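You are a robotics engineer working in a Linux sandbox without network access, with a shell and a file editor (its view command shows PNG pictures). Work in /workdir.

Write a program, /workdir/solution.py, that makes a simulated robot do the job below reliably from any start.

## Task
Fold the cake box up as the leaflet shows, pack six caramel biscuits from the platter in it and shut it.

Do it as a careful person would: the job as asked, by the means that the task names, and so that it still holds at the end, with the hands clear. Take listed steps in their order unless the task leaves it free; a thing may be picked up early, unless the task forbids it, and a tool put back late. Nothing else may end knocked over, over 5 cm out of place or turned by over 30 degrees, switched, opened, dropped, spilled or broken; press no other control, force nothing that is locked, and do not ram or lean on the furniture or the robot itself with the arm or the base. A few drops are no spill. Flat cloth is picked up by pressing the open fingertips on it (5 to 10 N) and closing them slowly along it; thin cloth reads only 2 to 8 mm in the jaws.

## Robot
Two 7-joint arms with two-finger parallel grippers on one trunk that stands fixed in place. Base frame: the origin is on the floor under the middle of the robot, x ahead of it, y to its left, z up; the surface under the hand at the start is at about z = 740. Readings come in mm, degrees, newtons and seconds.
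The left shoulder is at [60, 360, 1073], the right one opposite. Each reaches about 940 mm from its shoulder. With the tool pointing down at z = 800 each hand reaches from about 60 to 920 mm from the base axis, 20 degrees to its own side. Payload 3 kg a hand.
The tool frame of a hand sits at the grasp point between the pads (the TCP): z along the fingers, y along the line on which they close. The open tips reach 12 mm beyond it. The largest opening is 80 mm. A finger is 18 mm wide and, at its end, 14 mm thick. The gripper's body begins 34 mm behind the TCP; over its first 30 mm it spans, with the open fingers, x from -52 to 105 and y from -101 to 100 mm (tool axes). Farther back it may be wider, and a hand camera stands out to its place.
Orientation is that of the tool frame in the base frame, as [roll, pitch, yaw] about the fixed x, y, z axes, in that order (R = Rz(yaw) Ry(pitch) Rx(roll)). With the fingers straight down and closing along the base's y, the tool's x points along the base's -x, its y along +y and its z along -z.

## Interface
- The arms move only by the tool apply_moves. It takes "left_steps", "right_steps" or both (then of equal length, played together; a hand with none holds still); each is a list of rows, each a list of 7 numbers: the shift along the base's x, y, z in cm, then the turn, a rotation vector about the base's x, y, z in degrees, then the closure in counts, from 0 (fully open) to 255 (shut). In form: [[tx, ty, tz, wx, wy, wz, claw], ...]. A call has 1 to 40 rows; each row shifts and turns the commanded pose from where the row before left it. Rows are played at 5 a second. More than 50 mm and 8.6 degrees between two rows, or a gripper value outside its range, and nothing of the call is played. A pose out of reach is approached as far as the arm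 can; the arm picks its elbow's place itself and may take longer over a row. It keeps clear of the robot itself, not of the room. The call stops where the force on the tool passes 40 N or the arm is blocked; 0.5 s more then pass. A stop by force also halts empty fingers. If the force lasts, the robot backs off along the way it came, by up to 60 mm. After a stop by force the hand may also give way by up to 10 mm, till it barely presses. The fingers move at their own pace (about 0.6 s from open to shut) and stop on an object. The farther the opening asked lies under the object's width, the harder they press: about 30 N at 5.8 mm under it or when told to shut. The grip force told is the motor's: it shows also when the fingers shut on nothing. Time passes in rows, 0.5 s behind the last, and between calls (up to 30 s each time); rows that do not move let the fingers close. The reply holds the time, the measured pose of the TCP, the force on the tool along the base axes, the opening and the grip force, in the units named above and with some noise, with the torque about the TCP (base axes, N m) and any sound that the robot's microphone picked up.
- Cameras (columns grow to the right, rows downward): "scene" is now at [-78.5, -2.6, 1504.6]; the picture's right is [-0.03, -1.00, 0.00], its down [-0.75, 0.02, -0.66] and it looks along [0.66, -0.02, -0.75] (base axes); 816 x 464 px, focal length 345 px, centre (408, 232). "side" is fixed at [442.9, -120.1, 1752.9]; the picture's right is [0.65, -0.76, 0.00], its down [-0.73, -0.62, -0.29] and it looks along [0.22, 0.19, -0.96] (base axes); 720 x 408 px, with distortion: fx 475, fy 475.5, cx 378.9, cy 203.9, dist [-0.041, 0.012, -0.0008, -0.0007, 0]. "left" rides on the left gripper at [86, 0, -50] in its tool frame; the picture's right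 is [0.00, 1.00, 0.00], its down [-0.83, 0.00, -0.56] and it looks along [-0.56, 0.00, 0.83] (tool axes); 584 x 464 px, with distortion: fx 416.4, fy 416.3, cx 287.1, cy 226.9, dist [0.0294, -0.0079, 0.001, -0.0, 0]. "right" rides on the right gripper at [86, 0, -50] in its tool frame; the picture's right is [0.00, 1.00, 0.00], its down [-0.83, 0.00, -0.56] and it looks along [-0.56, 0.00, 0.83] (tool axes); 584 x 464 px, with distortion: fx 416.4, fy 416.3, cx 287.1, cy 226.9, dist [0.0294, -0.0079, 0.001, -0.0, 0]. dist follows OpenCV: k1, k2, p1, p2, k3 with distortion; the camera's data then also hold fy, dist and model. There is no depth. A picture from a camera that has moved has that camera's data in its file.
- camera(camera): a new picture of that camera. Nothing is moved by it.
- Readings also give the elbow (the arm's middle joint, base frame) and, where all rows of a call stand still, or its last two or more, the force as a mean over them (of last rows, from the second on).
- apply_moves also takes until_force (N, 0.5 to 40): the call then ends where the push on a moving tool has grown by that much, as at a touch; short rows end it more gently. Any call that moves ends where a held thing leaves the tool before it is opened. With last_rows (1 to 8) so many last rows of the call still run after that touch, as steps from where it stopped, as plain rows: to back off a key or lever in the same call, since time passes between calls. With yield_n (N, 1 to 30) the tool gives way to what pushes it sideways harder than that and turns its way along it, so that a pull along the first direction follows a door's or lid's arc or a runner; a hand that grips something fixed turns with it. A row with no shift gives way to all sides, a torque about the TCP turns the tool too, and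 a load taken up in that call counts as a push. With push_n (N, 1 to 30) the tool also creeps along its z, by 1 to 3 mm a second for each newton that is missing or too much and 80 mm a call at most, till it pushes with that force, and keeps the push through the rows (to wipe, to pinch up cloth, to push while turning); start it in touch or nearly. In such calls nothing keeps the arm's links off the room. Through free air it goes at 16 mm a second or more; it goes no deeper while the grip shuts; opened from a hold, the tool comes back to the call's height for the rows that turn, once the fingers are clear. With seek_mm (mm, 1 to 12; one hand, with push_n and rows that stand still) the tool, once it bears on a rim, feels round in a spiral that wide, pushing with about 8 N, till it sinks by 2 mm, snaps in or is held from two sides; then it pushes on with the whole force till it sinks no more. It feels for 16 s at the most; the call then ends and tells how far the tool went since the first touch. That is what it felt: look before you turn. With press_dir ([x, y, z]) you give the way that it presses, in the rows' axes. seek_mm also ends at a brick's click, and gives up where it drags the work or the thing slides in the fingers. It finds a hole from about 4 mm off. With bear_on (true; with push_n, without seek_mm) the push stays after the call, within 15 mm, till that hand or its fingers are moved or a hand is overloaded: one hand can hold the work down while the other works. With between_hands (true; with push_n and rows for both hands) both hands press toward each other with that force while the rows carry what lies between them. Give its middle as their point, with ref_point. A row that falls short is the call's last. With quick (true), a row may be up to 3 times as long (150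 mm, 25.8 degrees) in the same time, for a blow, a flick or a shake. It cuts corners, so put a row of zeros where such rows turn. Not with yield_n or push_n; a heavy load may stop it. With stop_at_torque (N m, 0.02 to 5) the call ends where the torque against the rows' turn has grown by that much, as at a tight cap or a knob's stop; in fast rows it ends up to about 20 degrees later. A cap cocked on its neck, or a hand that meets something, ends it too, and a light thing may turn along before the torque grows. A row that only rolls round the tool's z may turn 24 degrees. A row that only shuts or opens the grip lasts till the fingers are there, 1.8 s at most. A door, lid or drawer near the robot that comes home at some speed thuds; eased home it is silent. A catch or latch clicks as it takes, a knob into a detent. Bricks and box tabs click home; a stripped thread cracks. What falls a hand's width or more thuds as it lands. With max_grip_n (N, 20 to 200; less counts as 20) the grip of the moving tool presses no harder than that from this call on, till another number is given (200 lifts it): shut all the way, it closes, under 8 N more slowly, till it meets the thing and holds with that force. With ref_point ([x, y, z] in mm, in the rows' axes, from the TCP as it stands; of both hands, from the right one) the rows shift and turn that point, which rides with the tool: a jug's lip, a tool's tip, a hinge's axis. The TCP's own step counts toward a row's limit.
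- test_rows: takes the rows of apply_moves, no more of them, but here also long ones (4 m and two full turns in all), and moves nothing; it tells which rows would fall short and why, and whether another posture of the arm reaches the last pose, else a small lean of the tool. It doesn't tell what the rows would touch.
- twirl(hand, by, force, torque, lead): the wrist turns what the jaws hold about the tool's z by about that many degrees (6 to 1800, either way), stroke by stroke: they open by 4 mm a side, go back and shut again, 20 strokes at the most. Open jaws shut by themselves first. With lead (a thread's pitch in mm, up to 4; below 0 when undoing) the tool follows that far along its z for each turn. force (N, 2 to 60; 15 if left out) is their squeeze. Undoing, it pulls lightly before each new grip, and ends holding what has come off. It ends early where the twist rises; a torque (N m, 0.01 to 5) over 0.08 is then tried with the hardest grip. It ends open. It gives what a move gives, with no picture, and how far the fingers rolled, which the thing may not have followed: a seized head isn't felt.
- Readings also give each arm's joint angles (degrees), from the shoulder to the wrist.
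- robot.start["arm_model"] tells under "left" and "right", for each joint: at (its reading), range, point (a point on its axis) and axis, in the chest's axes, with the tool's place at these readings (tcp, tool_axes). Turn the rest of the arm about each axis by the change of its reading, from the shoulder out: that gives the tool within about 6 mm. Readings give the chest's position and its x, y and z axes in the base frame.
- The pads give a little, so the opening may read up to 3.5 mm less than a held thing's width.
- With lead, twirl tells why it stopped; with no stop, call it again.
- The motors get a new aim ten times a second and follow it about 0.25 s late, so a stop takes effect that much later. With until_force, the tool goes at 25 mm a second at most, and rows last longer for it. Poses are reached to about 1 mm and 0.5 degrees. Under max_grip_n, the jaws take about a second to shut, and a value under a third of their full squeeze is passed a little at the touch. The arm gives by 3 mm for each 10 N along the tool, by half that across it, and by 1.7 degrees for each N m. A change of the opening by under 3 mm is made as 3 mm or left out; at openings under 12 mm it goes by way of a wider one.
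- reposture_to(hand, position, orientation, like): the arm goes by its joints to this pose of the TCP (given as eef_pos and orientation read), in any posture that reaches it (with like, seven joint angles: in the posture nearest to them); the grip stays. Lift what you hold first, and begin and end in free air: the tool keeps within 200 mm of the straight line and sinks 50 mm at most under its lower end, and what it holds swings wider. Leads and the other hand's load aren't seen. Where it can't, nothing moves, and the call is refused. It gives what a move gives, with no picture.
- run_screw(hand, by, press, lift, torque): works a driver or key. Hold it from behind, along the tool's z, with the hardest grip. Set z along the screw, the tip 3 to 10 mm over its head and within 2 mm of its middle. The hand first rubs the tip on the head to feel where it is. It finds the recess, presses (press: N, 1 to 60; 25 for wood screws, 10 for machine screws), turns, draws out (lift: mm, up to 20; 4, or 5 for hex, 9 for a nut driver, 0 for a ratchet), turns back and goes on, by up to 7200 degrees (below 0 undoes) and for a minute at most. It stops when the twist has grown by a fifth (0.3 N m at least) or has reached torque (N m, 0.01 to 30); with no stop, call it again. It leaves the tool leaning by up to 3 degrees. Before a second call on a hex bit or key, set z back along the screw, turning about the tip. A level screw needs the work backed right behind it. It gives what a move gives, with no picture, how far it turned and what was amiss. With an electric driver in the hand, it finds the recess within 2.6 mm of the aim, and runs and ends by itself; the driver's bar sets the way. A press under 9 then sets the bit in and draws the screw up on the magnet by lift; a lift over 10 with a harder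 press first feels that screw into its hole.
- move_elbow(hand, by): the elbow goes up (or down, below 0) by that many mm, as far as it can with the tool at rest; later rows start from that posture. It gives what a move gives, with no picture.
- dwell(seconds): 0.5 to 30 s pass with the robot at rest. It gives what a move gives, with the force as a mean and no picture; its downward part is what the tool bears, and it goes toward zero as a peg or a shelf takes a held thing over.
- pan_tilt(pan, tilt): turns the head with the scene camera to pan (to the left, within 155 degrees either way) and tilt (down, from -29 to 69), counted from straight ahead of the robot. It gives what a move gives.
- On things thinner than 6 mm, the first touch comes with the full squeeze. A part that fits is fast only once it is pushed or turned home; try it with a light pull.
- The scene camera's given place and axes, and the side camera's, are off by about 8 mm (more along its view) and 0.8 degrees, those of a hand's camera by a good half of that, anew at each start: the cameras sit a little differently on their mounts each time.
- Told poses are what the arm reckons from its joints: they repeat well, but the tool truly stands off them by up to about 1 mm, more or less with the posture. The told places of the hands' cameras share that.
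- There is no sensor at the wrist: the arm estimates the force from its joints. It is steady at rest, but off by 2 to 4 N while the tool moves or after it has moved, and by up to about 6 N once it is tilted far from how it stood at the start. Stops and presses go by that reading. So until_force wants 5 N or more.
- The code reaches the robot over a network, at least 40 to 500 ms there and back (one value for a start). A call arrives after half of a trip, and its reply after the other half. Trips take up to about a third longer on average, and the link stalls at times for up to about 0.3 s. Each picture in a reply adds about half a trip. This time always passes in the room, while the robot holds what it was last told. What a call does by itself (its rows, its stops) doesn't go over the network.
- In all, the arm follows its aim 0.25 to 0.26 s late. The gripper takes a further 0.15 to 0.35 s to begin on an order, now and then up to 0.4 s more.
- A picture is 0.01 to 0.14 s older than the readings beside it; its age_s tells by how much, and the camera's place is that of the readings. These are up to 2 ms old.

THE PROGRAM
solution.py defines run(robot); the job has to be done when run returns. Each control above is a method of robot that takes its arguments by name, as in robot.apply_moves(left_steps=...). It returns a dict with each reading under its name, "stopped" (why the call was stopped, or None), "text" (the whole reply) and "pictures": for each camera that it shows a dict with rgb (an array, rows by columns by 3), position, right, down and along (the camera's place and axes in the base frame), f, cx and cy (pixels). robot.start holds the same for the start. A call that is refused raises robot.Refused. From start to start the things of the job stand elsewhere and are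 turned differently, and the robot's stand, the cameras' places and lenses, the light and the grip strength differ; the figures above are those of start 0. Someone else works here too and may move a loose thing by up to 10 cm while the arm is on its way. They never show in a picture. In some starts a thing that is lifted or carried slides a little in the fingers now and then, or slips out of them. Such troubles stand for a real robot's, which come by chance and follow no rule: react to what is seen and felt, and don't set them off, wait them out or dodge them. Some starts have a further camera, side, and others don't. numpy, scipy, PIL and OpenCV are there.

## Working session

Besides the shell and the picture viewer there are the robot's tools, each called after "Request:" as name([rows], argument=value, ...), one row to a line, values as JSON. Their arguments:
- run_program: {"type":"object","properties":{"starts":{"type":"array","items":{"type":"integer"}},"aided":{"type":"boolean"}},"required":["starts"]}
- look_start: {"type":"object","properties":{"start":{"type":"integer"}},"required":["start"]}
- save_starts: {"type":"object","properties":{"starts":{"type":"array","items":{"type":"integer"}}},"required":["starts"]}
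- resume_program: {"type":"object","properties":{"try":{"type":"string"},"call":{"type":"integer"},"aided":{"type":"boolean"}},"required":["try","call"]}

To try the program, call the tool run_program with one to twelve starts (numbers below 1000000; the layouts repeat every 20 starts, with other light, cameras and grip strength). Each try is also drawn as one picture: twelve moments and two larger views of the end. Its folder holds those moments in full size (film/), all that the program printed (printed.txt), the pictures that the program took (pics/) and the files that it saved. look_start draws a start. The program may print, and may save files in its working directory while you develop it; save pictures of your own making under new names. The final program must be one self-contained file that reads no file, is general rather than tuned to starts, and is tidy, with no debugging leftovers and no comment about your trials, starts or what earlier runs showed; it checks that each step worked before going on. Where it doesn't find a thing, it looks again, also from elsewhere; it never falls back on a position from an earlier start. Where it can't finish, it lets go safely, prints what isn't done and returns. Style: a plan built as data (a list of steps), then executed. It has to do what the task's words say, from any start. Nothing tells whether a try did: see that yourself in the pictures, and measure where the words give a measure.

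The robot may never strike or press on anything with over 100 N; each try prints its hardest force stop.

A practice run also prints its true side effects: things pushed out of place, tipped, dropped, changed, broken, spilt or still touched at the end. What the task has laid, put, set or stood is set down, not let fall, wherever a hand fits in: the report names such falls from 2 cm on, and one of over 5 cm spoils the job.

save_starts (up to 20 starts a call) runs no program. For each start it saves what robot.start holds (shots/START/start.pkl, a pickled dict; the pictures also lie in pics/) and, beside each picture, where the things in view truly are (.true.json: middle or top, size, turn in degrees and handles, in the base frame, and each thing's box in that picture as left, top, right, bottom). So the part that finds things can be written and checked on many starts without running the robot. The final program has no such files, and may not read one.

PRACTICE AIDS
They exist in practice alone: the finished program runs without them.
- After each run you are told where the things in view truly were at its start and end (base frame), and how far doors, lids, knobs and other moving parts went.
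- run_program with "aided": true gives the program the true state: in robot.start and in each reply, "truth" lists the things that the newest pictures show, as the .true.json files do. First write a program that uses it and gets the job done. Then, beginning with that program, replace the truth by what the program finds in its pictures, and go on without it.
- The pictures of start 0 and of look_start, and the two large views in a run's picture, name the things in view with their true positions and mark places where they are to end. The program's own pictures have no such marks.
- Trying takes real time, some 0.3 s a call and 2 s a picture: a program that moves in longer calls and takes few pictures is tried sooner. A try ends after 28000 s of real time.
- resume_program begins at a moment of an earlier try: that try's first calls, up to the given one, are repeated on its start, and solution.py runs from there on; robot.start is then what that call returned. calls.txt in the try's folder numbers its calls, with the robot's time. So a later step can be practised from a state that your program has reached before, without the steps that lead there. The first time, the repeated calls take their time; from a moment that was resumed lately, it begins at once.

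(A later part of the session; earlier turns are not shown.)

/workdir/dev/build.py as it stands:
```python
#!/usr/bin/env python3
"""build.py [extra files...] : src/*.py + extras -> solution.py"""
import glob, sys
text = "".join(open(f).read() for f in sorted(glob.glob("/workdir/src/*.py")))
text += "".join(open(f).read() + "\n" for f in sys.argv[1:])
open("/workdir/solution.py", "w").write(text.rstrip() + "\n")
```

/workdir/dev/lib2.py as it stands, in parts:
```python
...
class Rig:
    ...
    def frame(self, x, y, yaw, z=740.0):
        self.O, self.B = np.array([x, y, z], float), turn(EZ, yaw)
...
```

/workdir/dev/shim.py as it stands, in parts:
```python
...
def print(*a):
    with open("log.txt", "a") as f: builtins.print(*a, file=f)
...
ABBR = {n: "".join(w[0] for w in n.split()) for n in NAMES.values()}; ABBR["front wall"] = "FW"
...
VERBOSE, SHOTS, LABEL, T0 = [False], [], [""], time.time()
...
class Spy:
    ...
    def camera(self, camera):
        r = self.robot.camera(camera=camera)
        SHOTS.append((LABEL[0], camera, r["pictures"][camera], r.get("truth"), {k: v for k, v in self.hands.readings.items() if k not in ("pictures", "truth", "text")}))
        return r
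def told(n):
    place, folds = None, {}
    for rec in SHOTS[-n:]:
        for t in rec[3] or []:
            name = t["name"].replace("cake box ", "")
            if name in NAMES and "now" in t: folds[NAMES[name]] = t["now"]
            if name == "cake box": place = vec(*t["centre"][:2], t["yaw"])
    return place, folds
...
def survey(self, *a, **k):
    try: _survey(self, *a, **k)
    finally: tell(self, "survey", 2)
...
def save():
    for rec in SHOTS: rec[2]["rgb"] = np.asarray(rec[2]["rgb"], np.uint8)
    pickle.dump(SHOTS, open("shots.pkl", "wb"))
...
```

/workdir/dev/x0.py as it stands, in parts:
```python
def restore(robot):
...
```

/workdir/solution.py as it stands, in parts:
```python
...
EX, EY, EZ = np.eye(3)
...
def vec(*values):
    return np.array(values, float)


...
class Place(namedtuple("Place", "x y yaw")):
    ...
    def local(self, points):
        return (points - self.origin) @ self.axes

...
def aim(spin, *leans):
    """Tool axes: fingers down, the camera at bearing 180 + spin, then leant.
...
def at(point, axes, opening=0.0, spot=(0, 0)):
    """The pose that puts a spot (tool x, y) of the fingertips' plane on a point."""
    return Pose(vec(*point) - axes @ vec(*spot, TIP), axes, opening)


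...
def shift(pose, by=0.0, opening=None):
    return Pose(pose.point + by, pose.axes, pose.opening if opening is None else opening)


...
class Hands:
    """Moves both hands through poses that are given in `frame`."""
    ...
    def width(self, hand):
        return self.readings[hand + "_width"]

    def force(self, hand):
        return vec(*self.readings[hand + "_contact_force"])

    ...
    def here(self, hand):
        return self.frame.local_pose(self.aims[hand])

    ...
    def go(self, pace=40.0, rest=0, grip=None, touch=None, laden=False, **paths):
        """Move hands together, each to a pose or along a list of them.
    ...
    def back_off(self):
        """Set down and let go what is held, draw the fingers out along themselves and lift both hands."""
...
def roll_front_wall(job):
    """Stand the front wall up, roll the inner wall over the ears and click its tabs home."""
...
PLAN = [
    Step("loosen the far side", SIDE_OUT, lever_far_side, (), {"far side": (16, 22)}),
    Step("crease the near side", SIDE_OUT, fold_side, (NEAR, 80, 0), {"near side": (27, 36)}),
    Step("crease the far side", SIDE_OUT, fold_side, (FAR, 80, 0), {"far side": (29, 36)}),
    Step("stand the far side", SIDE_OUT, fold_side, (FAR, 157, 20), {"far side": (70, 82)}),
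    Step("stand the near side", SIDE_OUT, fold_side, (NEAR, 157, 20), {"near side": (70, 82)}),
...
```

```bash
cd /workdir; for s in 125 126 137 136 131 139 120 123; do echo "### $s"; awk '/^== lift the front/{p=1} /^== crease the tuck/{p=0} p' runs/074_start$s/log.txt | sed -E 's/stopped in row/S/; s/\(right hand\)//; s/ +/ /g' | cut -c1-210; done
```

```text
### 125
== lift the front wall (real 366 s)
 survey [592] #57 [466.5 236.4 0.5] err[1. 0. 1.] 0.99 ns85 nfe88 nbe88 fs84 ffe88 fbe89 
 survey [632] #60 [466.5 235.6 0.6] err[1. 1. 1.] 1.00 FW32 ns84 nfe88 nbe88 fs84 ffe88 fbe89 
== lock the front wall (real 413 s)
 survey [700] #63 [466. 221.3 0.8] err[ 0. -14. 0.] 0.69 FW87/51 wt86/52 iw93/61 ns85 nw5 nfe88 nbe13 fs84 ffe88 fbe17 
== crease the back wall (real 474 s)
 survey [728] #66 [493.3 175.7 15. ] err[ 3. -12. 0.] 0.65 FW71/51 wt0/52 iw94/61 ns84 nw2 nfe88 fs83 ffe88 fbe17/88 
 [737] apply R[-88. -56. 58.] F[ 1. -1. 3.] w43.7 ['S 3 : the force on the tool passed its limit at 40 N (the readings are from after the']
crease the back wall: a move was stopped: S 3 : the force on the tool passed its limit at 40 N (the readings are from after the stop); the commanded pose is now the measured one
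 survey [755] #69 [490.2 186.2 15.1] err[0. 0. 0.] 0.93 FW51 wt14/49 iw98/61 ns85 nfe88 fs84 ffe88 fbe16 
 survey [782] #72 [494. 175.7 15.2] err[0. 1. 0.] 0.93 FW51 wt16/49 iw97/61 ns84 nfe88 fs84 ffe88 fbe17 
 survey [845] #75 [494. 173.5 15.2] err[0. 0. 0.] 0.92 FW44 wt22/52 iw95/61 ns85 nfe88 fs84 ffe88/83 fbe18 
### 126
== lift the front wall (real 346 s)
 survey [592] #57 [463.9 237.3 1.2] err[0. 0. 0.] 0.99 ns83 nfe88 nbe88 fs85 ffe88 fbe89 
 survey [630] #60 [463.3 235.9 1.8] err[-1. 0. 1.] 0.99 FW32 ns83 nfe88 nbe88 fs85 ffe88 fbe89 
== lock the front wall (real 387 s)
 [667] apply R[-10. -90. 7.] F[-5. -6. 19.] w15.1 ['heard: click, click']
 survey [688] #63 [462.5 234.6 2.5] err[-1. 1. 0.] 0.99 FW90 wt86 iw93 ns90 nfe88 nbe88 fs91 ffe88 fbe89 
== crease the back wall (real 432 s)
 survey [713] #66 [491.6 174.3 15.5] err[0. 0. 1.] 0.97 FW90 wt86 iw93 ns90 nfe88 nbe88 fs91 ffe88 fbe89 
 survey [783] #69 [490.7 174.7 15.6] err[0. 1. 1.] 0.98 FW90 wt86 iw93 ns91 nfe88 nbe88 fs91 ffe88 fbe90 
### 137
== lift the front wall (real 356 s)
 survey [588] #57 [464.6 236.8 0.2] err[0. 0. 0.] 1.00 ns84 nfe88 nbe88 fs84 ffe88 fbe89 
 survey [628] #60 [463. 237.8 0. ] err[-1. 0. 0.] 1.00 FW32 ns84 nfe88 nbe88 fs84 ffe88 fbe89 
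== lock the front wall (real 399 s)
 [660] apply R[-10. -91. 8.] F[-1. 1. 0.] w9.0 ['S 1 : the force on the tool passed its limit at 40 N (the readings are from after the']
lock the front wall: a move was stopped: S 1 : the force on the tool passed its limit at 40 N (the readings are from after the stop); the commanded pose is now the measured one
 survey [689] #63 [462.8 237.3 -0. ] err[-1. -1. 0.] 0.89 FW125/90 wt0/73 iw0/106 ns90 nfe88 nbe88 fs91 ffe88 fbe89 
 survey [689] #65 [462.9 237.6 0. ] err[-1. 0. 0.] 1.00 FW90 wt86/73 iw93/106 ns90 nfe88 nbe88 fs91 ffe88 fbe89 
== crease the back wall (real 447 s)
 survey [715] #68 [490.9 175. 14.7] err[-1. 0. 0.] 0.99 FW90 wt86/74 iw93/104 ns90 nfe88 nbe88 fs91 ffe88 fbe89 
 survey [776] #71 [491.1 174.2 14.3] err[-1. -1. -1.] 1.00 FW90 wt86/76 iw93/103 ns91 nfe88 nbe88 fs90 ffe88 fbe90 
### 136
== lift the front wall (real 430 s)
 survey [765] #65 [465.3 237.2 -0.4] err[-1. 0. 0.] 0.96 ns84 nfe87/90 nbe88 fs83 ffe86/89 fbe89 
 survey [814] #68 [464.4 237.9 -0.6] err[-1. 0. -1.] 0.96 FW32 ns84 nfe87/90 nbe88 fs83 ffe86/88 fbe89 
== lock the front wall (real 480 s)
 survey [892] #71 [463.6 237.9 -0.8] err[ 0. 0. -1.] 0.91 FW52 wt16/52 iw95/61 ns84 nw7/0 nfe87 fs84 ffe87/89 fbe22 
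lock the front wall: the pictures do not show it done
 [924] apply R[ -9. -83. 51.] F[ 0. -2. 3.] w36.1 ['S 6 : the force on the tool passed its limit at 46 N (the readings are from after the']
lock the front wall: a move was stopped: S 6 : the force on the tool passed its limit at 46 N (the readings are from after the stop); the commanded pose is now the measured one
 [926] apply R[-10. -82. 90.] F[ 0. -0. -2.] w35.8 ['right hand out of reach, approached as far as the arm can: row 3 (row 3: the arm would meet the other arm; sho']
while backing off: the right hand fell short by 63 mm
 survey [956] #74 [461.3 239.7 -0.4] err[-1. 0. 0.] 0.92 FW50 wt17/54 iw95/58 ns84 nw4 nfe87/90 fs83 ffe87/89 fbe22 
 survey [985] #77 [464.8 237.4 -0.3] err[-1. 0. 0.] 0.91 FW50 wt17/53 iw96/58 ns84 nw4 nfe87/90 fs83 ffe87 fbe22 
 [1014] apply R[-10. -82. 50.] F[-0. -2. 6.] w36.0 ['S 6 : the force on the tool passed its limit at 44 N (the readings are from after the']
lock the front wall: a move was stopped: S 6 : the force on the tool passed its limit at 44 N (the readings are from after the stop); the commanded pose is now the measured one
 [1016] apply R[-11. -81. 95.] F[ 1. 1. -2.] w35.8 ['right hand out of reach, approached as far as the arm can: row 4 (row 4: the arm would meet the other arm; sho']
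while backing off: the right hand fell short by 58 mm
 survey [1045] #80 [463. 239.6 0.4] err[ 0. 1. -1.] 0.92 FW48 wt18/54 iw96/58 ns84 nw4 nfe87/90 fs83 ffe87 fbe23 
 [1075] apply R[ -9. -82. 50.] F[ 1. -2. 3.] w35.8 ['S 6 : the force on the tool passed its limit at 48 N (the readings are from after the']
lock the front wall: a move was stopped: S 6 : the force on the tool passed its limit at 48 N (the readings are from after the stop); the commanded pose is now the measured one
 [1077] apply R[-10. -81. 93.] F[-1. 1. -2.] w35.6 ['right hand out of reach, approached as far as the arm can: row 4 (row 4: the arm would meet the other arm; sho']
while backing off: the right hand fell short by 60 mm
 survey [1105] #83 [460.8 241.7 0.6] err[0. 0. 0.] 0.92 FW47 wt20/54 iw96/59 ns84 nw4 nfe87/90 fs83 ffe87 fbe23 
 survey [1136] #86 [464.8 237.5 -0.7] err[ 0. 0. -1.] 0.92 FW46 wt20/53 iw95/59 ns84 nw4/0 nfe87/90 fs83 ffe88 fbe24 
 [1165] apply R[ -9. -82. 50.] F[-0. -2. 5.] w36.1 ['S 6 : the force on the tool passed its limit at 43 N (the readings are from after the']
lock the front wall: a move was stopped: S 6 : the force on the tool passed its limit at 43 N (the readings are from after the stop); the commanded pose is now the measured one
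 [1167] apply R[ -9. -82. 93.] F[-0. 0. -1.] w35.8 ['right hand out of reach, approached as far as the arm can: row 4 (row 4: the arm would meet the other arm; sho']
while backing off: the right hand fell short by 60 mm
 survey [1195] #89 [462.1 240. -0.9] err[-1. 0. 0.] 0.92 FW46 wt20/54 iw95/59 ns84 nw3 nfe87/90 fs83 ffe88 fbe24 
 survey [1225] #92 [465.3 239.4 -0.6] err[-1. 0. -1.] 0.91 FW46 wt21/53 iw95/59 ns84 nw3/0 nfe87/90 fs83 ffe88 fbe24 
 [1254] apply R[ -8. -82. 50.] F[ 0. -1. 5.] w36.3 ['S 7 : the force on the tool passed its limit at 47 N (the readings are from after the']
lock the front wall: a move was stopped: S 7 : the force on the tool passed its limit at 47 N (the readings are from after the stop); the commanded pose is now the measured one
 [1256] apply R[ -9. -81. 92.] F[-1. 0. -1.] w36.3 ['right hand out of reach, approached as far as the arm can: row 4 (row 4: the arm would meet the other arm; sho']
while backing off: the right hand fell short by 61 mm
 survey [1285] #95 [462.9 241.3 -0.3] err[0. 0. 0.] 0.93 FW45 wt22/54 iw94/59 ns84 nw3 nfe87/90 fs83 ffe88 fbe24 
 [1314] apply R[ -9. -84. 49.] F[ 1. -1. 5.] w36.5 ['S 6 : the force on the tool passed its limit at 46 N (the readings are from after the']
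lock the front wall: a move was stopped: S 6 : the force on the tool passed its limit at 46 N (the readings are from after the stop); the commanded pose is now the measured one
 [1316] apply R[-11. -82. 94.] F[-0. -1. -1.] w36.4 ['right hand out of reach, approached as far as the arm can: row 4 (row 4: the arm would meet the other arm; sho']
while backing off: the right hand fell short by 59 mm
Stopped: 7 tries to lock the front wall failed. Not done: lock the front wall, crease the back wall, crease the tuck flap, stand the near wing, stand the far wing, pack biscuit 1, pack biscuit 2, pack biscuit 3
### 131
== lift the front wall (real 380 s)
 survey [646] #57 [465.2 237.2 0.7] err[-1. 1. 1.] 0.99 ns84 nfe88 nbe88 fs84 ffe88 fbe89 
 survey [690] #60 [464.5 237. 1.2] err[0. 1. 0.] 0.99 FW32 ns84 nfe88 nbe88 fs84 ffe88 fbe89 
== lock the front wall (real 430 s)
 [730] apply R[-10. -89. 6.] F[-6. -2. 17.] w14.2 ['heard: click, click']
 survey [754] #63 [464.8 237.3 1.9] err[0. 1. 0.] 1.00 FW89 wt86/91 iw93/88 ns91 nfe88 nbe88 fs91 ffe88 fbe89 
== crease the back wall (real 480 s)
 survey [782] #66 [492.2 174.8 15.6] err[-1. 1. 1.] 0.99 FW89 wt86/91 iw93/88 ns91 nfe88 nbe88 fs91 ffe88 fbe89 
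 survey [858] #69 [493.1 174.8 15.4] err[-1. 1. 0.] 0.98 FW89 wt86/91 iw93/88 ns91 nfe88 nbe88 fs91 ffe88 fbe90 
### 139
== lift the front wall (real 381 s)
 survey [648] #57 [465.3 237.6 0.5] err[0. 1. 1.] 1.00 ns84 nfe88 nbe88 fs83 ffe88 fbe88 
 survey [691] #60 [465.1 237.4 0.9] err[0. 0. 0.] 1.00 FW33 ns84 nfe88 nbe88 fs83 ffe88 fbe88 
== lock the front wall (real 430 s)
 [730] apply R[-10. -91. 7.] F[ 2. -1. 3.] w14.1 ['heard: click, click']
 survey [750] #63 [465. 238.1 0.9] err[0. 0. 0.] 1.00 FW90 wt86/80 iw93/99 ns90 nfe88 nbe88 fs91 ffe88 fbe88 
== crease the back wall (real 476 s)
 survey [778] #66 [491.9 175.6 15.1] err[0. 1. 0.] 0.97 FW90 wt86/80 iw93/99 ns90 nfe88 nbe88 fs91 ffe88 fbe88 
 survey [846] #69 [491.1 175.5 15.2] err[0. 1. 0.] 0.96 FW89 wt86/80 iw93/99 ns91 nfe88 nbe88 fs91 ffe88 fbe89 
### 120
== lift the front wall (real 379 s)
 survey [638] #57 [464.1 236.3 0.1] err[-1. 0. 0.] 0.99 ns84 nfe88 nbe88 fs84 ffe88 fbe88 
 survey [681] #60 [463.6 236. 0.2] err[0. 0. 0.] 0.99 FW32 ns84 nfe88 nbe88 fs84 ffe88 fbe88 
== lock the front wall (real 426 s)
 [716] apply R[ -9. -91. 8.] F[-1. 0. 0.] w8.9 ['S 1 : the force on the tool passed its limit at 40 N (the readings are from after the']
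lock the front wall: a move was stopped: S 1 : the force on the tool passed its limit at 40 N (the readings are from after the stop); the commanded pose is now the measured one
 survey [746] #63 [465.3 236. 0.6] err[-1. 0. 1.] 0.89 FW128/90 wt0/72 iw0/106 ns89 nfe88 nbe88 fs91 ffe88 fbe88 
 survey [746] #65 [465. 236.5 0.5] err[-1. 0. 0.] 1.00 FW90 wt86/72 iw93/106 ns90 nfe88 nbe88 fs91 ffe88 fbe88 
== crease the back wall (real 474 s)
 survey [775] #68 [491.1 174.3 15. ] err[-1. 0. 0.] 0.98 FW91 wt86/75 iw93/104 ns90 nfe88 nbe88 fs91 ffe88 fbe89 
 survey [842] #71 [490.6 173.8 15.1] err[-1. 0. 0.] 0.98 FW91 wt86/76 iw93/103 ns91 nfe88 nbe88 fs89 ffe88 fbe89 
### 123
== lift the front wall (real 385 s)
 survey [685] #61 [464.3 236.4 0.2] err[-1. 0. 0.] 0.98 ns84 nfe88 nbe88 fs84 ffe88 fbe89 
 survey [729] #64 [462.7 236.9 0.3] err[-1. 1. 0.] 0.98 FW32 ns83 nfe88 nbe88 fs84 ffe88 fbe89 
== lock the front wall (real 433 s)
 [764] apply R[ -9. -90. 7.] F[-1. -6. 14.] w14.7 ['heard: click, click']
 survey [788] #67 [462. 236.5 0.6] err[-1. 0. 1.] 0.98 FW89 wt86/84 iw93/96 ns90 nfe88 nbe88 fs91 ffe88 fbe89 
== crease the back wall (real 478 s)
 survey [816] #70 [491.6 175.1 15.1] err[-1. 1. 0.] 0.97 FW89 wt86/84 iw93/96 ns90 nfe88 nbe88 fs91 ffe88 fbe89 
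 survey [884] #73 [490.4 175.1 15.2] err[-1. 1. 0.] 0.97 FW89 wt86/84 iw93/96 ns91 nfe88 nbe88 fs91 ffe88 fbe90 
```

```bash
cd /workdir; grep -h "passed its limit" runs/074_start137/log.txt runs/074_start120/log.txt | grep apply | cut -c1-330; dev/B 074 200 | awk '/^###/{p=($2 ~ /136/)} p' | head -8; for s in 125 136 137 120; do echo "## $s"; t=$(awk '/^== lock the front/{print prev; exit} {prev=$0}' runs/074_start$s/log.txt | sed -E 's/.*survey \[([0-9]+)\].*/\1/'); echo t=$t; head -1 runs/074_start$s/calls.txt | cut -c1-150; awk -v t=$t '{ if (match($0, /[0-9]+\.[0-9]+/)) { x=substr($0,RSTART,RLENGTH)+0; if (x>=t-1 && x<t+55) print } }' runs/074_start$s/calls.txt | cut -c1-110 | head -26; done 2>&1 | head -70
```

```text
   [660] apply R[-10. -91.   8.] F[-1.  1.  0.] w9.0 ['stopped in row 1 (right hand): the force on the tool passed its limit at 40 N (the readings are from after the']
   [716] apply R[ -9. -91.   8.] F[-1.  0.  0.] w8.9 ['stopped in row 1 (right hand): the force on the tool passed its limit at 40 N (the readings are from after the']
### /workdir/runs/074_start136
== lock the front wall (real 480 s)
lock the front wall: the pictures do not show it done
   [924] apply R[ -9. -83.  51.] F[ 0. -2.  3.] w36.1 ['stopped in row 6 (right hand): the force on the tool passed its limit at 46 N (the readings are from after the']
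lock the front wall: a move was stopped: stopped in row 6 (right hand): the force on the tool passed its limit at 46 N (the readings are from after the stop); the commanded pose is now the measured on
   [926] apply R[-10. -82.  90.] F[ 0. -0. -2.] w35.8 ['right hand out of reach, approached as far as the arm can: row 3 (row 3: the arm would meet the other arm; sho']
while backing off: the right hand fell short by 63 mm
   [1014] apply R[-10. -82.  50.] F[-0. -2.  6.] w36.0 ['stopped in row 6 (right hand): the force on the tool passed its limit at 44 N (the readings are from after the']
## 125
t=632
1 4.8 s reposture_to
316 631.9 s apply_moves
317 632.1 s camera
318 632.3 s camera
319 635.3 s reposture_to
320 637.1 s apply_moves
321 637.3 s camera
322 638.9 s apply_moves
323 641.2 s apply_moves
324 642.1 s apply_moves
325 644.5 s reposture_to
326 646.6 s apply_moves
327 648.2 s apply_moves
328 651.3 s apply_moves
329 655.0 s apply_moves
330 657.8 s apply_moves
331 659.7 s apply_moves
332 661.4 s apply_moves
333 663.6 s apply_moves
334 665.7 s apply_moves
335 667.6 s apply_moves
336 669.5 s apply_moves
337 671.6 s apply_moves
338 673.4 s apply_moves
339 675.3 s apply_moves
340 677.4 s apply_moves
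341 679.4 s apply_moves
## 136
t=814
1 5.1 s reposture_to
351 813.6 s apply_moves
352 814.0 s camera
353 814.7 s camera
354 818.3 s reposture_to
355 820.5 s apply_moves
356 821.0 s camera
357 823.2 s apply_moves
358 825.4 s apply_moves
359 826.7 s apply_moves
360 829.5 s reposture_to
361 832.0 s apply_moves
362 833.8 s apply_moves
363 837.2 s apply_moves
364 841.3 s apply_moves
365 844.6 s apply_moves
366 847.0 s apply_moves
367 849.1 s apply_moves
368 851.7 s apply_moves
369 854.0 s apply_moves
370 856.1 s apply_moves
371 858.4 s apply_moves
372 860.7 s apply_moves
373 862.9 s apply_moves
374 865.1 s apply_moves
375 867.6 s apply_moves
## 137
t=628
1 4.9 s reposture_to
315 627.5 s apply_moves
316 627.7 s camera
317 627.9 s camera
318 630.8 s reposture_to
319 632.7 s apply_moves
320 632.8 s camera
321 634.4 s apply_moves
322 636.9 s apply_moves
323 637.8 s apply_moves
324 640.1 s reposture_to
```

```bash
cd /workdir; cat dev/state.py; ls dev | head -80; diff <(sed -n '/^def roll_front_wall/,/^def behind_lid/p' runs/062_start116/solution.py 2>/dev/null) <(sed -n '/^def roll_front_wall/,/^def behind_lid/p' src/4_steps.py); ls runs/062_start116 | head
```

```text
#!/usr/bin/env python3
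"""state.py run line-pattern : print code that restores a Job from a run's log (last survey before/at the pattern)"""
import sys, re, glob
log = open(glob.glob(f"/workdir/runs/{sys.argv[1]}*/log.txt")[0]).read().split("\n")
table = [l for l in log if l.startswith("   table")][-1]
end = [i for i, l in enumerate(log) if sys.argv[2] in l][0]
line = [l for l in log[:end + 1] if l.startswith((" survey", " calibrate"))][-1]
nums = lambda s: [float(v) for v in s.split()]
print(f'''def restore(robot):
    job = Job(robot); eyes = job.eyes
    eyes.table = Place(*{nums(re.search(r"\[(.*?)\]", table).group(1))})
    eyes.mounts.update({{k: vec(*v) for k, v in {table[table.index("{"):]}.items()}})
    folds = dict.fromkeys(Box.NAMES, 0.0); back = {{v: k for k, v in ABBR.items()}}
    folds.update({{back[a]: float(b) for a, b in {re.findall(r" ([A-Za-z]+)(-?\d+)", line)}}})
    eyes.settle_on(Box({nums(re.search(r"#\d+ \[(.*?)\]", line).group(1))}, folds))
    eyes.packed = np.pad(np.reshape({(re.search(r"(\[\[.*\]\])", line) or [0, "[]"])[1]}, (-1, 2)).astype(float), ((0, 0), (0, 1)), constant_values=13)
    eyes.filled = eyes.packed.copy()
    for cam in CAMERAS: eyes.blues[cam] = eyes.shot("scene").blue
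    return job
''')
B
L
P
build.py
colours.py
dry.py
e1.py
ed.py
edges.py
fake.py
layouts.py
lib0.py
lib1.py
lib2.py
lint.py
m0.pkl
reach.py
sheet.py
shim.py
shim_old.py
src_bak_0930
state.py
steps.py
sub.py
t1.py
t10.py
t11.py
t12.py
t13.py
t14.py
t15.py
t16.py
t17.py
t18.py
t19.py
t2.py
t3.py
t4.py
t5.py
t6.py
t7.py
t8.py
t9.py
vis.py
vt.py
x.py
x0.py
x1.py
x2.py
x3.py
x4.py
x_all.py
18,19c18,23
<     def astride(y, z, lean, width):
<         return at((x, y, z), aim(0, lean * EY), width)
---
>     def astride(y, z, width):
>         return at((x, y, z), aim(0), width)
> 
>     def squeeze(z, eased):
>         hands.go(pace=5, rest=4, right=astride(-90.5, z, 0))
>         hands.go(pace=5, rest=4, right=astride(-90.5, eased, 14))
25d28
<     hands.go(pace=5, rest=2, right=[astride(-83.5, 30, 0, opening), astride(-85, 15, 0, opening)])
27,31c30,34
<     for _ in range(4):
<         hands.go(rest=3, right=astride(-86, 13, 10, 30))
<         hands.go(rest=5, right=astride(-89, 12, 10, 0))
<         for y, lean in ((-90, 5), (-90, 0), (-90, -5), (-90, -10), (-91, 0)):
<             hands.go(rest=3, right=astride(y, 12, lean, 0))
---
>     hands.go(pace=5, rest=2, right=[astride(-83.5, 30, opening), astride(-85, 15, opening)])
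>     squeeze(15, 18)
>     for z in (1, -2, -4):       # this low, the palm bears on the wall and seats the tabs
>         hands.go(pace=4, rest=3, right=astride(-90.5, z, 14))
>         squeeze(z, 7)
34,35c37,38
<     hands.jaws("right", 30)
<     hands.go(right=[shift(hands.here("right"), 50 * EZ), shift(hands.here("right"), vec(0, -60, 90))])
---
>     hands.go(pace=5, rest=2, right=astride(-90.5, 12, 30))
>     hands.go(right=[astride(-90.5, 62, 30), astride(-150, 102, 30)])
37,38d39
<     if hands.clicks < 2:
<         raise Trouble("the tabs did not click")
calls.txt
film
film.png
log.txt
pics
printed.txt
shots.pkl
solution.py
```

```bash
cd /workdir; python3 dev/state.py 074_start136 "survey [814]" > dev/x0_136.py; python3 dev/state.py 074_start125 "survey [632]" > dev/x0_125.py; python3 dev/state.py 074_start137 "survey [628]" > dev/x0_137.py; python3 dev/state.py 074_start120 "survey [681]" > dev/x0_120.py; grep -n " camera" runs/074_start120/calls.txt | awk '$2>679 && $2<683'; cat > dev/x5.py <<'EOF'
def watch(job, cams=("scene",)):
    """print the true front folds after each move"""
    hands, eyes = job.hands, job.eyes
    inner = Hands.call
    def call(self, control, **arguments):
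        try: inner(self, control, **arguments)
        finally:
            if control == "apply_moves" and "right_steps" in arguments and VERBOSE[0]:
                for c in cams: eyes.robot.camera(camera=c)
                place, folds = told(len(cams))
                T = {t["name"].replace("cake box ", ""): t for rec in SHOTS[-len(cams):] for t in rec[3] or []}
                print(f"        #{len(SHOTS) - len(cams)}", " ".join(f"{ABBR[k]}{v:.0f}" for k, v in folds.items() if k in ("front wall", "wall top", "inner wall", "near front ear", "far front ear", "near side", "far side")),
                      " ".join(f"{k[:5]}{self.frame.local(vec(*T[k]['centre']))}" for k in ("cake box", "wall top", "inner wall") if k in T))
    Hands.call = call
def run(robot):
  try:
    job = restore(robot); hands, eyes = job.hands, job.eyes
    step = [s for s in PLAN if s.label == "lock the front wall"][0]
    watch(job, ("scene", "left")); VERBOSE[0] = True
    try: roll_front_wall(job)
    except Trouble as t: print("TROUBLE", t); VERBOSE[0] = False; hands.back_off()
    VERBOSE[0] = False
    eyes.survey(step.usual, step.least)
  except Exception: print(traceback.format_exc())
  finally: save()
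EOF
python3 dev/build.py dev/shim.py dev/x0_136.py dev/x5.py; python3 -m py_compile solution.py
```

```text
315:315 680.9 s camera
316:316 681.4 s camera
```

Request:
resume_program(try="074_start136", call=353, aided=true)

```text
start 136: the program ran to its end; ended at 897 s after 56 calls; force stops 0; side effects: none; picture: runs/075_start136/film.png
truly, at the start (base frame, mm): cake box middle [558.0, 196.0, 741.0], turned 19.0 degrees; caramel biscuit middle [629.0, -134.0, 758.0], turned 167.0 degrees; cake box inside top [557.0, 198.0, 743.0], turned 19.0 degrees; caramel biscuit middle [555.0, -54.0, 758.0], turned -73.0 degrees; caramel biscuit middle [707.0, -139.0, 758.0], turned 87.0 degrees; caramel biscuit middle [551.0, -130.0, 758.0], turned -113.0 degrees; caramel biscuit middle [633.0, -58.0, 758.0], turned -153.0 degrees; caramel biscuit middle [711.0, -63.0, 758.0], turned 127.0 degrees; cake box right side middle [665.0, 234.0, 741.0], turned to 0.0 degrees (shut 90.0, open 0.0); cake box right back ear middle [626.0, 346.0, 741.0], turned to 0.0 degrees (shut 90.0, open 0.0); cake box back wall middle [518.0, 309.0, 741.0], turned to -0.0 degrees (shut 90.0, open 0.0); cake box right front ear middle [705.0, 120.0, 741.0], turned to -0.0 degrees (shut 90.0, open 0.0); cake box front wall middle [597.0, 83.0, 741.0], turned to -0.0 degrees (shut 90.0, open 0.0); cake box wall top middle [606.0, 57.0, 741.0], turned to -0.0 degrees (shut 90.0, open 0.0); cake box left side middle [450.0, 158.0, 741.0], turned to 0.0 degrees (shut 90.0, open 0.0); cake box inner wall middle [615.0, 31.0, 741.0], turned to 0.0 degrees (shut 90.0, open 0.0)
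truly, at the end (base frame, mm): cake box middle [464.0, 238.0, 741.0], turned -1.0 degrees; caramel biscuit middle [629.0, -134.0, 758.0], turned 167.0 degrees; cake box inside top [464.0, 239.0, 743.0], turned -1.0 degrees; caramel biscuit middle [555.0, -54.0, 758.0], turned -73.0 degrees; caramel biscuit middle [707.0, -139.0, 758.0], turned 87.0 degrees; caramel biscuit middle [551.0, -130.0, 758.0], turned -113.0 degrees; caramel biscuit middle [633.0, -58.0, 758.0], turned -153.0 degrees; caramel biscuit middle [711.0, -63.0, 758.0], turned 127.0 degrees; cake box wall top middle [463.0, 146.0, 791.0], turned to 84.9 degrees (shut 90.0, open 0.0); cake box front wall middle [463.0, 143.0, 766.0], turned to 89.4 degrees (shut 90.0, open 0.0); cake box inner wall middle [463.0, 150.0, 767.0], turned to 94.2 degrees (shut 90.0, open 0.0); cake box right front ear middle [523.0, 146.0, 766.0], turned to 89.6 degrees (shut 90.0, open 0.0); cake box left front ear middle [402.0, 147.0, 767.0], turned to 89.6 degrees (shut 90.0, open 0.0); cake box lid middle [466.0, 471.0, 742.0], turned to -1.7 degrees (shut 90.0, open 0.0); cake box lid flap middle [467.0, 580.0, 742.0], turned to 0.2 degrees (shut 90.0, open 0.0); cake box left lid wing middle [362.0, 475.0, 742.0], turned to 0.1 degrees (shut 90.0, open 0.0)
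truly, parts that move: cake box right side turns from 90 (shut) to 0 (open) degrees: 0 at the start, 0 to 136.2 on the way, 90.1 at the end; cake box right back ear turns from 90 (shut) to 0 (open) degrees: 0 at the start, -3.4 to 146.5 on the way, 86.3 at the end; cake box back wall turns from 90 (shut) to 0 (open) degrees: -0 at the start, -0 to 16.8 on the way, 1.4 at the end; cake box right front ear turns from 90 (shut) to 0 (open) degrees: -0 at the start, -3.4 to 149.7 on the way, 89.6 at the end; cake box front wall turns from 90 (shut) to 0 (open) degrees: -0 at the start, -0.3 to 90.6 on the way, 89.4 at the end; cake box wall top turns from 90 (shut) to 0 (open) degrees: -0 at the start, -0.2 to 97.7 on the way, 84.9 at the end; cake box left side turns from 90 (shut) to 0 (open) degrees: 0 at the start, 0 to 139.7 on the way, 83.2 at the end; cake box inner wall turns from 90 (shut) to 0 (open) degrees: 0 at the start, 0 to 109.3 on the way, 94.2 at the end
```

```bash
cd /workdir; sed -E 's/ +/ /g' runs/075*/log.txt | cut -c1-200 | paste - - | cut -c1-260 | tail -22; sed -n '1,40p' runs/074_start136/log.txt | sed -E 's/ +/ /g' | cut -c1-150
```

```text
 [820] repos L[ 90. 55. 154.] F[ 0. 1. -0.] w79.8 	 [822] apply L[ 90. 55. 154.] F[ 0. 0. -0.] w43.8 
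 [825] apply L[89. 54. 19.] F[0. 1. 0.] w43.8 	 [827] apply L[89. 55. 19.] F[0. 1. 0.] w2.7 
 [829] apply L[89. 55. 19.] F[1. 1. 2.] w2.7 	 [831] repos R[ -9. -227. 154.] F[-1. 0. -0.] w79.7 
 [834] apply R[ -9. -227. 154.] F[-1. 0. -0.] w35.6 	 #4 fs90 iw1 ffe88 wt1 cake [-0.4 0.1 2. ] wall [ -0.9 -139.9 28. ] inner[ -0.7 -162.9 43. ]
 [837] apply R[ -11. -227. 23.] F[-1. 2. 0.] w35.6 	 #6 fs90 iw1 wt1 FW30 nfe90 ffe88 cake [-0.4 0.1 2. ] wall [ 0.1 -139.9 28. ] inner[ -0.7 -162.9 43. ]
 [842] apply R[ -10. -126. 80.] F[-1. -1. -1.] w35.4 	 #8 iw4 wt5 fs90 FW85 nfe90 ffe89 cake [-0.4 0.1 2. ] wall [ -1.4 -97.9 54. ] inner[ -1.4 -95.9 82. ]
 [847] apply R[-10. -84. 54.] F[-2. -0. 4.] w35.6 	 #10 wt77 iw12 FW91 fs90 nfe98 ffe93 cake [-0.4 1.1 1. ] wall [ -1.5 -89.9 51. ] inner[ -0.8 -61.9 52. ]
 [852] apply R[-10. -84. 17.] F[-1. 2. 4.] w35.8 	 #12 iw52 FW90 wt98 nfe92 fs90 ffe90 cake [-0.4 0.1 1. ] wall [ -1.4 -90.9 50. ] inner[ -0.6 -74.9 29. ]
 [856] apply R[-10. -90. 18.] F[-0. -0. 5.] w13.3 	 #14 iw109 FW90 wt71 nfe90 fs90 ffe90 cake [-0.4 0.1 1. ] wall [ 0.6 -90.9 52. ] inner[ 0.5 -87.9 29. ]
 [859] apply R[-10. -90. 18.] F[ 1. -1. -1.] w14.0 	 #16 iw102 FW90 wt77 nfe90 fs90 ffe90 cake [-0.4 0.1 1. ] wall [ -0.4 -91.9 51. ] inner[ -0.5 -87.9 28. ]
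 [863] apply R[ -9. -90. 7.] F[-2. -2. 12.] w14.0 ['heard: click, click']	 #18 FW90 iw97 wt82 nfe91 fs90 ffe90 cake [-0.4 0.1 1. ] wall [ -0.4 -90.9 51. ] inner[ -0.5 -86.9 27. ]
 [867] apply R[-10. -91. 7.] F[-2. -4. 13.] w9.1 	 #20 FW90 iw96 wt85 nfe90 fs90 ffe90 cake [-0.4 0.1 1. ] wall [ -0.4 -90.9 51. ] inner[ -0.5 -87.9 27. ]
 [870] apply R[-11. -91. 7.] F[-1. 1. -0.] w14.1 	 #22 FW89 iw94 wt85 nfe90 fs90 ffe90 cake [-0.4 0.1 1. ] wall [ -0.4 -91.9 51. ] inner[ -0.5 -87.9 27. ]
 [873] apply R[-11. -91. 11.] F[-0. 1. -2.] w30.1 	 #24 FW89 iw94 wt85 nfe90 fs90 ffe90 cake [-0.4 0.1 1. ] wall [ -0.4 -91.9 51. ] inner[ -0.5 -87.9 27. ]
 [876] apply R[ -10. -150. 102.] F[-1. 1. -2.] w30.1 	 #26 fs90 wt85 FW89 iw94 nfe90 ffe90 cake [-0.4 0.1 1. ] wall [ -0.4 -91.9 51. ] inner[ -0.5 -87.9 27. ]
 [880] apply L[89. 55. 18.] F[ 0. -0. -0.] w29.7 	 [882] apply L[ 89. 79. 104.] F[ 1. 0. -1.] w29.7 
 survey [896] #28 [462.9 238.2 -0.8] err[-1. 0. 0.] 0.97 FW91 wt86 iw93 ns90 nfe87/90 nbe88 fs91 ffe86/90 fbe89 	
== loosen the far side (real 0 s)
 calibrate [26] #0 [556.8 196.5 18.9] err[-1. 0. 0.] 0.92 
 table [401.5 0. -0.3] {'left': [-3.11, 2.11, -3.18, -0.71, 0.17, 0.3], 'right': [0.6, -0.32, -0.8, -0.34, -0.27, -0.12], 'scene': [-1.1, 2.94, -7.91,
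 survey [64] #7 [474.1 233.7 1.9] err[-1. 1. 0.] 0.95 
 survey [97] #11 [469.9 235.8 0.5] err[-1. 1. 0.] 0.94 
 survey [131] #15 [467.2 236.9 -0. ] err[-1. 1. 0.] 0.94 
 survey [176] #19 [474.5 236. 0.9] err[0. 1. 0.] 0.94 fs25 
== crease the near side (real 99 s)
 survey [210] #23 [468.7 237.2 -0. ] err[0. 1. 0.] 0.91 fs25 
 survey [253] #27 [469.5 236.8 0.5] err[-1. 1. -1.] 0.90 ns35 fs25 
== crease the far side (real 141 s)
 survey [286] #31 [467.6 237. 0.1] err[0. 1. 0.] 0.89 ns35 fs25 
 survey [336] #35 [463.5 237. 2. ] err[0. 1. 0.] 0.91 ns35 fs36 
== stand the far side (real 185 s)
 survey [370] #39 [465.7 237.6 -0.1] err[0. 1. 0.] 0.90 ns35 fs36 
 survey [440] #43 [459. 240.9 4.5] err[-1. 1. -1.] 0.92 ns36 fs82 
== stand the near side (real 242 s)
 survey [468] #46 [464.4 236.5 -0.4] err[-1. 0. 0.] 0.91 ns36 fs82 
 survey [535] #50 [465. 236.4 0.4] err[-1. 0. -1.] 0.98 ns84 fs82 
== turn the front ears in (real 299 s)
 survey [565] #53 [519.9 238.1 -0.1] err[0. 1. 0.] 0.98 ns84 fs82 
 survey [634] #56 [520. 238.2 -0. ] err[-1. 1. 0.] 0.99 ns78 nfe88/90 fs77 ffe88 
== turn the back ears in (real 363 s)
 survey [709] #59 [520.3 237.8 -0. ] err[-1. 1. 0.] 0.99 ns80 nfe88/90 nbe88 fs78 ffe87 fbe88 
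== square the near side (real 416 s)
 survey [735] #62 [519.7 237.4 -0.3] err[0. 0. 0.] 0.99 ns85 nfe88/90 nbe88 fs78 ffe86/89 fbe88 
== lift the front wall (real 430 s)
 survey [765] #65 [465.3 237.2 -0.4] err[-1. 0. 0.] 0.96 ns84 nfe87/90 nbe88 fs83 ffe86/89 fbe89 
 survey [814] #68 [464.4 237.9 -0.6] err[-1. 0. -1.] 0.96 FW32 ns84 nfe87/90 nbe88 fs83 ffe86/88 fbe89 
== lock the front wall (real 480 s)
 survey [892] #71 [463.6 237.9 -0.8] err[ 0. 0. -1.] 0.91 FW52 wt16/52 iw95/61 ns84 nw7/0 nfe87 fs84 ffe87/89 fbe22 
lock the front wall: the pictures do not show it done
 [924] apply R[ -9. -83. 51.] F[ 0. -2. 3.] w36.1 ['stopped in row 6 (right hand): the force on the tool passed its limit at 46 N (the readings are fr
lock the front wall: a move was stopped: stopped in row 6 (right hand): the force on the tool passed its limit at 46 N (the readings are from after th
 [926] apply R[-10. -82. 90.] F[ 0. -0. -2.] w35.8 ['right hand out of reach, approached as far as the arm can: row 3 (row 3: the arm would meet the o
while backing off: the right hand fell short by 63 mm
 survey [956] #74 [461.3 239.7 -0.4] err[-1. 0. 0.] 0.92 FW50 wt17/54 iw95/58 ns84 nw4 nfe87/90 fs83 ffe87/89 fbe22 
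 survey [985] #77 [464.8 237.4 -0.3] err[-1. 0. 0.] 0.91 FW50 wt17/53 iw96/58 ns84 nw4 nfe87/90 fs83 ffe87 fbe22 
 [1014] apply R[-10. -82. 50.] F[-0. -2. 6.] w36.0 ['stopped in row 6 (right hand): the force on the tool passed its limit at 44 N (the readings are f
lock the front wall: a move was stopped: stopped in row 6 (right hand): the force on the tool passed its limit at 44 N (the readings are from after th
```

```bash
cd /workdir; sed -i 's/    watch(job, ("scene", "left")); VERBOSE\[0\] = True/    VERBOSE[0] = True/' dev/x5.py; sed -i 's/    for cam in CAMERAS: eyes.blues\[cam\] = eyes.shot("scene").blue/    eyes.blues = dict.fromkeys(CAMERAS, eyes.shot("scene").blue)/' dev/x0_*.py dev/state.py; python3 dev/build.py dev/shim.py dev/x0_136.py dev/x5.py; python3 -m py_compile solution.py
```

```text
(no output)
```

Request:
resume_program(try="074_start136", call=353, aided=true)

```text
start 136: the program ran to its end; ended at 879 s after 30 calls; force stops 0; side effects: none; picture: runs/076_start136/film.png
truly, at the start (base frame, mm): cake box middle [558.0, 196.0, 741.0], turned 19.0 degrees; caramel biscuit middle [629.0, -134.0, 758.0], turned 167.0 degrees; cake box inside top [557.0, 198.0, 743.0], turned 19.0 degrees; caramel biscuit middle [555.0, -54.0, 758.0], turned -73.0 degrees; caramel biscuit middle [707.0, -139.0, 758.0], turned 87.0 degrees; caramel biscuit middle [551.0, -130.0, 758.0], turned -113.0 degrees; caramel biscuit middle [633.0, -58.0, 758.0], turned -153.0 degrees; caramel biscuit middle [711.0, -63.0, 758.0], turned 127.0 degrees; cake box right side middle [665.0, 234.0, 741.0], turned to 0.0 degrees (shut 90.0, open 0.0); cake box right back ear middle [626.0, 346.0, 741.0], turned to 0.0 degrees (shut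 90.0, open 0.0); cake box back wall middle [518.0, 309.0, 741.0], turned to -0.0 degrees (shut 90.0, open 0.0); cake box right front ear middle [705.0, 120.0, 741.0], turned to -0.0 degrees (shut 90.0, open 0.0); cake box front wall middle [597.0, 83.0, 741.0], turned to -0.0 degrees (shut 90.0, open 0.0); cake box wall top middle [606.0, 57.0, 741.0], turned to -0.0 degrees (shut 90.0, open 0.0); cake box left side middle [450.0, 158.0, 741.0], turned to 0.0 degrees (shut 90.0, open 0.0); cake box inner wall middle [615.0, 31.0, 741.0], turned to 0.0 degrees (shut 90.0, open 0.0)
truly, at the end (base frame, mm): cake box middle [464.0, 238.0, 741.0], turned 0.0 degrees; caramel biscuit middle [629.0, -134.0, 758.0], turned 167.0 degrees; cake box inside top [464.0, 240.0, 743.0], turned 0.0 degrees; caramel biscuit middle [555.0, -54.0, 758.0], turned -73.0 degrees; caramel biscuit middle [707.0, -139.0, 758.0], turned 87.0 degrees; caramel biscuit middle [551.0, -130.0, 758.0], turned -113.0 degrees; caramel biscuit middle [633.0, -58.0, 758.0], turned -153.0 degrees; caramel biscuit middle [711.0, -63.0, 758.0], turned 127.0 degrees; cake box wall top middle [464.0, 147.0, 791.0], turned to 80.9 degrees (shut 90.0, open 0.0); cake box front wall middle [464.0, 143.0, 766.0], turned to 89.5 degrees (shut 90.0, open 0.0); cake box inner wall middle [464.0, 150.0, 767.0], turned to 98.1 degrees (shut 90.0, open 0.0); cake box right front ear middle [524.0, 146.0, 766.0], turned to 89.6 degrees (shut 90.0, open 0.0); cake box left front ear middle [403.0, 147.0, 767.0], turned to 89.6 degrees (shut 90.0, open 0.0); cake box lid middle [465.0, 471.0, 742.0], turned to -1.7 degrees (shut 90.0, open 0.0); cake box lid flap middle [466.0, 581.0, 742.0], turned to 0.2 degrees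 (shut 90.0, open 0.0); cake box left lid wing middle [361.0, 475.0, 742.0], turned to 0.1 degrees (shut 90.0, open 0.0)
truly, parts that move: cake box right side turns from 90 (shut) to 0 (open) degrees: 0 at the start, 0 to 90.3 on the way, 90.3 at the end; cake box right back ear turns from 90 (shut) to 0 (open) degrees: 0 at the start, 0 to 86.4 on the way, 86.3 at the end; cake box back wall turns from 90 (shut) to 0 (open) degrees: -0 at the start, -0 to 1.4 on the way, 1.4 at the end; cake box right front ear turns from 90 (shut) to 0 (open) degrees: -0 at the start, -0 to 94.5 on the way, 89.6 at the end; cake box front wall turns from 90 (shut) to 0 (open) degrees: -0 at the start, -0 to 90.7 on the way, 89.5 at the end; cake box wall top turns from 90 (shut) to 0 (open) degrees: -0 at the start, -0 to 97.7 on the way, 80.9 at the end; cake box left side turns from 90 (shut) to 0 (open) degrees: 0 at the start, 0 to 83.3 on the way, 83.2 at the end; cake box inner wall turns from 90 (shut) to 0 (open) degrees: 0 at the start, 0 to 108.3 on the way, 98.1 at the end
```

```bash
cd /workdir; sed -E 's/ +/ /g' runs/076*/log.txt | cut -c1-160 | tail -22
```

```text
 [819] repos L[ 90. 55. 154.] F[ 1. 1. -0.] w79.8 
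 [821] apply L[ 90. 55. 154.] F[ 1. 1. -1.] w43.8 
 [824] apply L[88. 55. 20.] F[ 2. -0. -0.] w43.8 
 [826] apply L[88. 55. 20.] F[ 1. -0. -0.] w2.7 
 [827] apply L[88. 55. 20.] F[-0. -1. 5.] w2.7 
 [830] repos R[ -10. -227. 155.] F[ 1. 2. -1.] w79.7 
 [832] apply R[ -10. -227. 155.] F[ 1. 2. -0.] w35.6 
 [834] apply R[ -10. -228. 22.] F[-1. 1. -1.] w35.6 
 [838] apply R[ -11. -125. 79.] F[-0. -2. -0.] w35.4 
 [842] apply R[-10. -84. 54.] F[-2. -2. 4.] w35.3 
 [845] apply R[-10. -83. 16.] F[1. 2. 4.] w35.8 
 [847] apply R[-10. -89. 17.] F[-2. -2. 6.] w13.2 
 [849] apply R[-10. -90. 17.] F[ 0. 1. -1.] w14.0 
 [852] apply R[ -9. -89. 8.] F[-2. -5. 16.] w14.0 
 [854] apply R[ -9. -91. 8.] F[-3. -8. 16.] w9.0 
 [856] apply R[ -9. -90. 7.] F[ 2. -1. 3.] w14.0 ['heard: click, click']
 [858] apply R[-10. -90. 11.] F[ 1. 1. -1.] w30.0 
 [860] apply R[ -11. -150. 101.] F[ 0. 1. -1.] w30.0 
 [862] apply L[89. 55. 20.] F[ 1. 0. -1.] w29.7 
 [864] apply L[ 89. 78. 105.] F[ 1. 1. -1.] w29.7 
 survey [878] #2 [463.6 238.7 -0.5] err[ 0. 1. -1.] 0.98 FW91 wt86/81 iw93/98 ns90 nfe87/90 nbe88 fs91 ffe86/90 fbe89 
```

```bash
cd /workdir; cat > dev/x6.py <<'EOF'
def state(job, tag, cams=("scene", "left", "right")):
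    for c in cams: job.eyes.robot.camera(camera=c)
    place, folds = told(len(cams))
    T = {t["name"].replace("cake box ", ""): t for rec in SHOTS[-len(cams):] for t in rec[3] or []}
    print(f"     {tag} #{len(SHOTS) - len(cams)}", " ".join(f"{ABBR[k]}{v:.1f}" for k, v in sorted(folds.items()) if k in ("front wall", "wall top", "inner wall", "near front ear", "far front ear", "near side", "far side")),
          " ".join(f"{k[:5]}{job.hands.frame.local(vec(*T[k]['centre']))}" for k in ("cake box", "wall top", "inner wall") if k in T))
EOF
cat > dev/x5.py <<'EOF'
def run(robot):
  try:
    job = restore(robot); hands, eyes = job.hands, job.eyes
    VERBOSE[0] = True
    hands.aims["left"] = shift(hands.aims["left"], opening=0); hands.aims["right"] = shift(hands.aims["right"], opening=14)
    print(hands.here("right").point - 12 * EZ, hands.force("right"), hands.width("right"), hands.here("left").point - 12 * EZ, hands.force("left"))
    def astride(y, z, width): return at((-10, y, z), aim(0), width)
    state(job, "start")
    for z in (1, -2, -4):
        hands.go(pace=4, rest=3, right=astride(-90.5, z, 14)); state(job, "down")
        hands.go(pace=5, rest=4, right=astride(-90.5, z, 0)); state(job, "squeezed")
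        hands.go(pace=5, rest=4, right=astride(-90.5, 7, 14)); state(job, "eased")
        if hands.clicks >= 2: break
  except Exception: print(traceback.format_exc())
  finally: save()
EOF
python3 dev/build.py dev/shim.py dev/x0_136.py dev/x6.py dev/x5.py; python3 -m py_compile solution.py
```

```text
(no output)
```

Request:
resume_program(try="074_start136", call=367, aided=true)

```text
start 136: the program ran to its end; ended at 879 s after 28 calls; force stops 0; side effects: cake box right side is still touched; picture: runs/077_start136/film.png
truly, at the start (base frame, mm): cake box middle [558.0, 196.0, 741.0], turned 19.0 degrees; caramel biscuit middle [629.0, -134.0, 758.0], turned 167.0 degrees; cake box inside top [557.0, 198.0, 743.0], turned 19.0 degrees; caramel biscuit middle [555.0, -54.0, 758.0], turned -73.0 degrees; caramel biscuit middle [707.0, -139.0, 758.0], turned 87.0 degrees; caramel biscuit middle [551.0, -130.0, 758.0], turned -113.0 degrees; caramel biscuit middle [633.0, -58.0, 758.0], turned -153.0 degrees; caramel biscuit middle [711.0, -63.0, 758.0], turned 127.0 degrees; cake box right side middle [665.0, 234.0, 741.0], turned to 0.0 degrees (shut 90.0, open 0.0); cake box right back ear middle [626.0, 346.0, 741.0], turned to 0.0 degrees (shut 90.0, open 0.0); cake box back wall middle [518.0, 309.0, 741.0], turned to -0.0 degrees (shut 90.0, open 0.0); cake box right front ear middle [705.0, 120.0, 741.0], turned to -0.0 degrees (shut 90.0, open 0.0); cake box front wall middle [597.0, 83.0, 741.0], turned to -0.0 degrees (shut 90.0, open 0.0); cake box wall top middle [606.0, 57.0, 741.0], turned to -0.0 degrees (shut 90.0, open 0.0); cake box left side middle [450.0, 158.0, 741.0], turned to 0.0 degrees (shut 90.0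, open 0.0); cake box inner wall middle [615.0, 31.0, 741.0], turned to 0.0 degrees (shut 90.0, open 0.0)
truly, at the end (base frame, mm): cake box middle [465.0, 238.0, 741.0], turned 0.0 degrees; caramel biscuit middle [629.0, -134.0, 758.0], turned 167.0 degrees; cake box inside top [465.0, 240.0, 743.0], turned 0.0 degrees; caramel biscuit middle [555.0, -54.0, 758.0], turned -73.0 degrees; caramel biscuit middle [707.0, -139.0, 758.0], turned 87.0 degrees; caramel biscuit middle [551.0, -130.0, 758.0], turned -113.0 degrees; caramel biscuit middle [633.0, -58.0, 758.0], turned -153.0 degrees; caramel biscuit middle [711.0, -63.0, 758.0], turned 127.0 degrees; cake box front wall middle [464.0, 143.0, 766.0], turned to 89.4 degrees (shut 90.0, open 0.0); cake box inner wall middle [464.0, 150.0, 766.0], turned to 90.0 degrees (shut 90.0, open 0.0); cake box wall top middle [464.0, 147.0, 791.0], turned to 89.2 degrees (shut 90.0, open 0.0); cake box right back ear middle [528.0, 331.0, 766.0], turned to 86.3 degrees (shut 90.0, open 0.0); cake box left front ear middle [404.0, 147.0, 766.0], turned to 89.6 degrees (shut 90.0, open 0.0); cake box right side middle [554.0, 237.0, 766.0], turned to 90.4 degrees (shut 90.0, open 0.0); cake box right front ear middle [524.0, 146.0, 766.0], turned to 89.6 degrees (shut 90.0, open 0.0); cake box back wall middle [466.0, 357.0, 742.0], turned to 1.4 degrees (shut 90.0, open 0.0)
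truly, parts that move: cake box right side turns from 90 (shut) to 0 (open) degrees: 0 at the start, 0 to 90.4 on the way, 90.4 at the end; cake box right back ear turns from 90 (shut) to 0 (open) degrees: 0 at the start, 0 to 86.4 on the way, 86.3 at the end; cake box back wall turns from 90 (shut) to 0 (open) degrees: -0 at the start, -0 to 1.4 on the way, 1.4 at the end; cake box right front ear turns from 90 (shut) to 0 (open) degrees: -0 at the start, -0 to 90.1 on the way, 89.6 at the end; cake box front wall turns from 90 (shut) to 0 (open) degrees: -0 at the start, -0 to 90.5 on the way, 89.4 at the end; cake box wall top turns from 90 (shut) to 0 (open) degrees: -0 at the start, -0 to 98 on the way, 89.2 at the end; cake box left side turns from 90 (shut) to 0 (open) degrees: 0 at the start, 0 to 83.3 on the way, 83.2 at the end; cake box inner wall turns from 90 (shut) to 0 (open) degrees: 0 at the start, 0 to 107.4 on the way, 90 at the end
```

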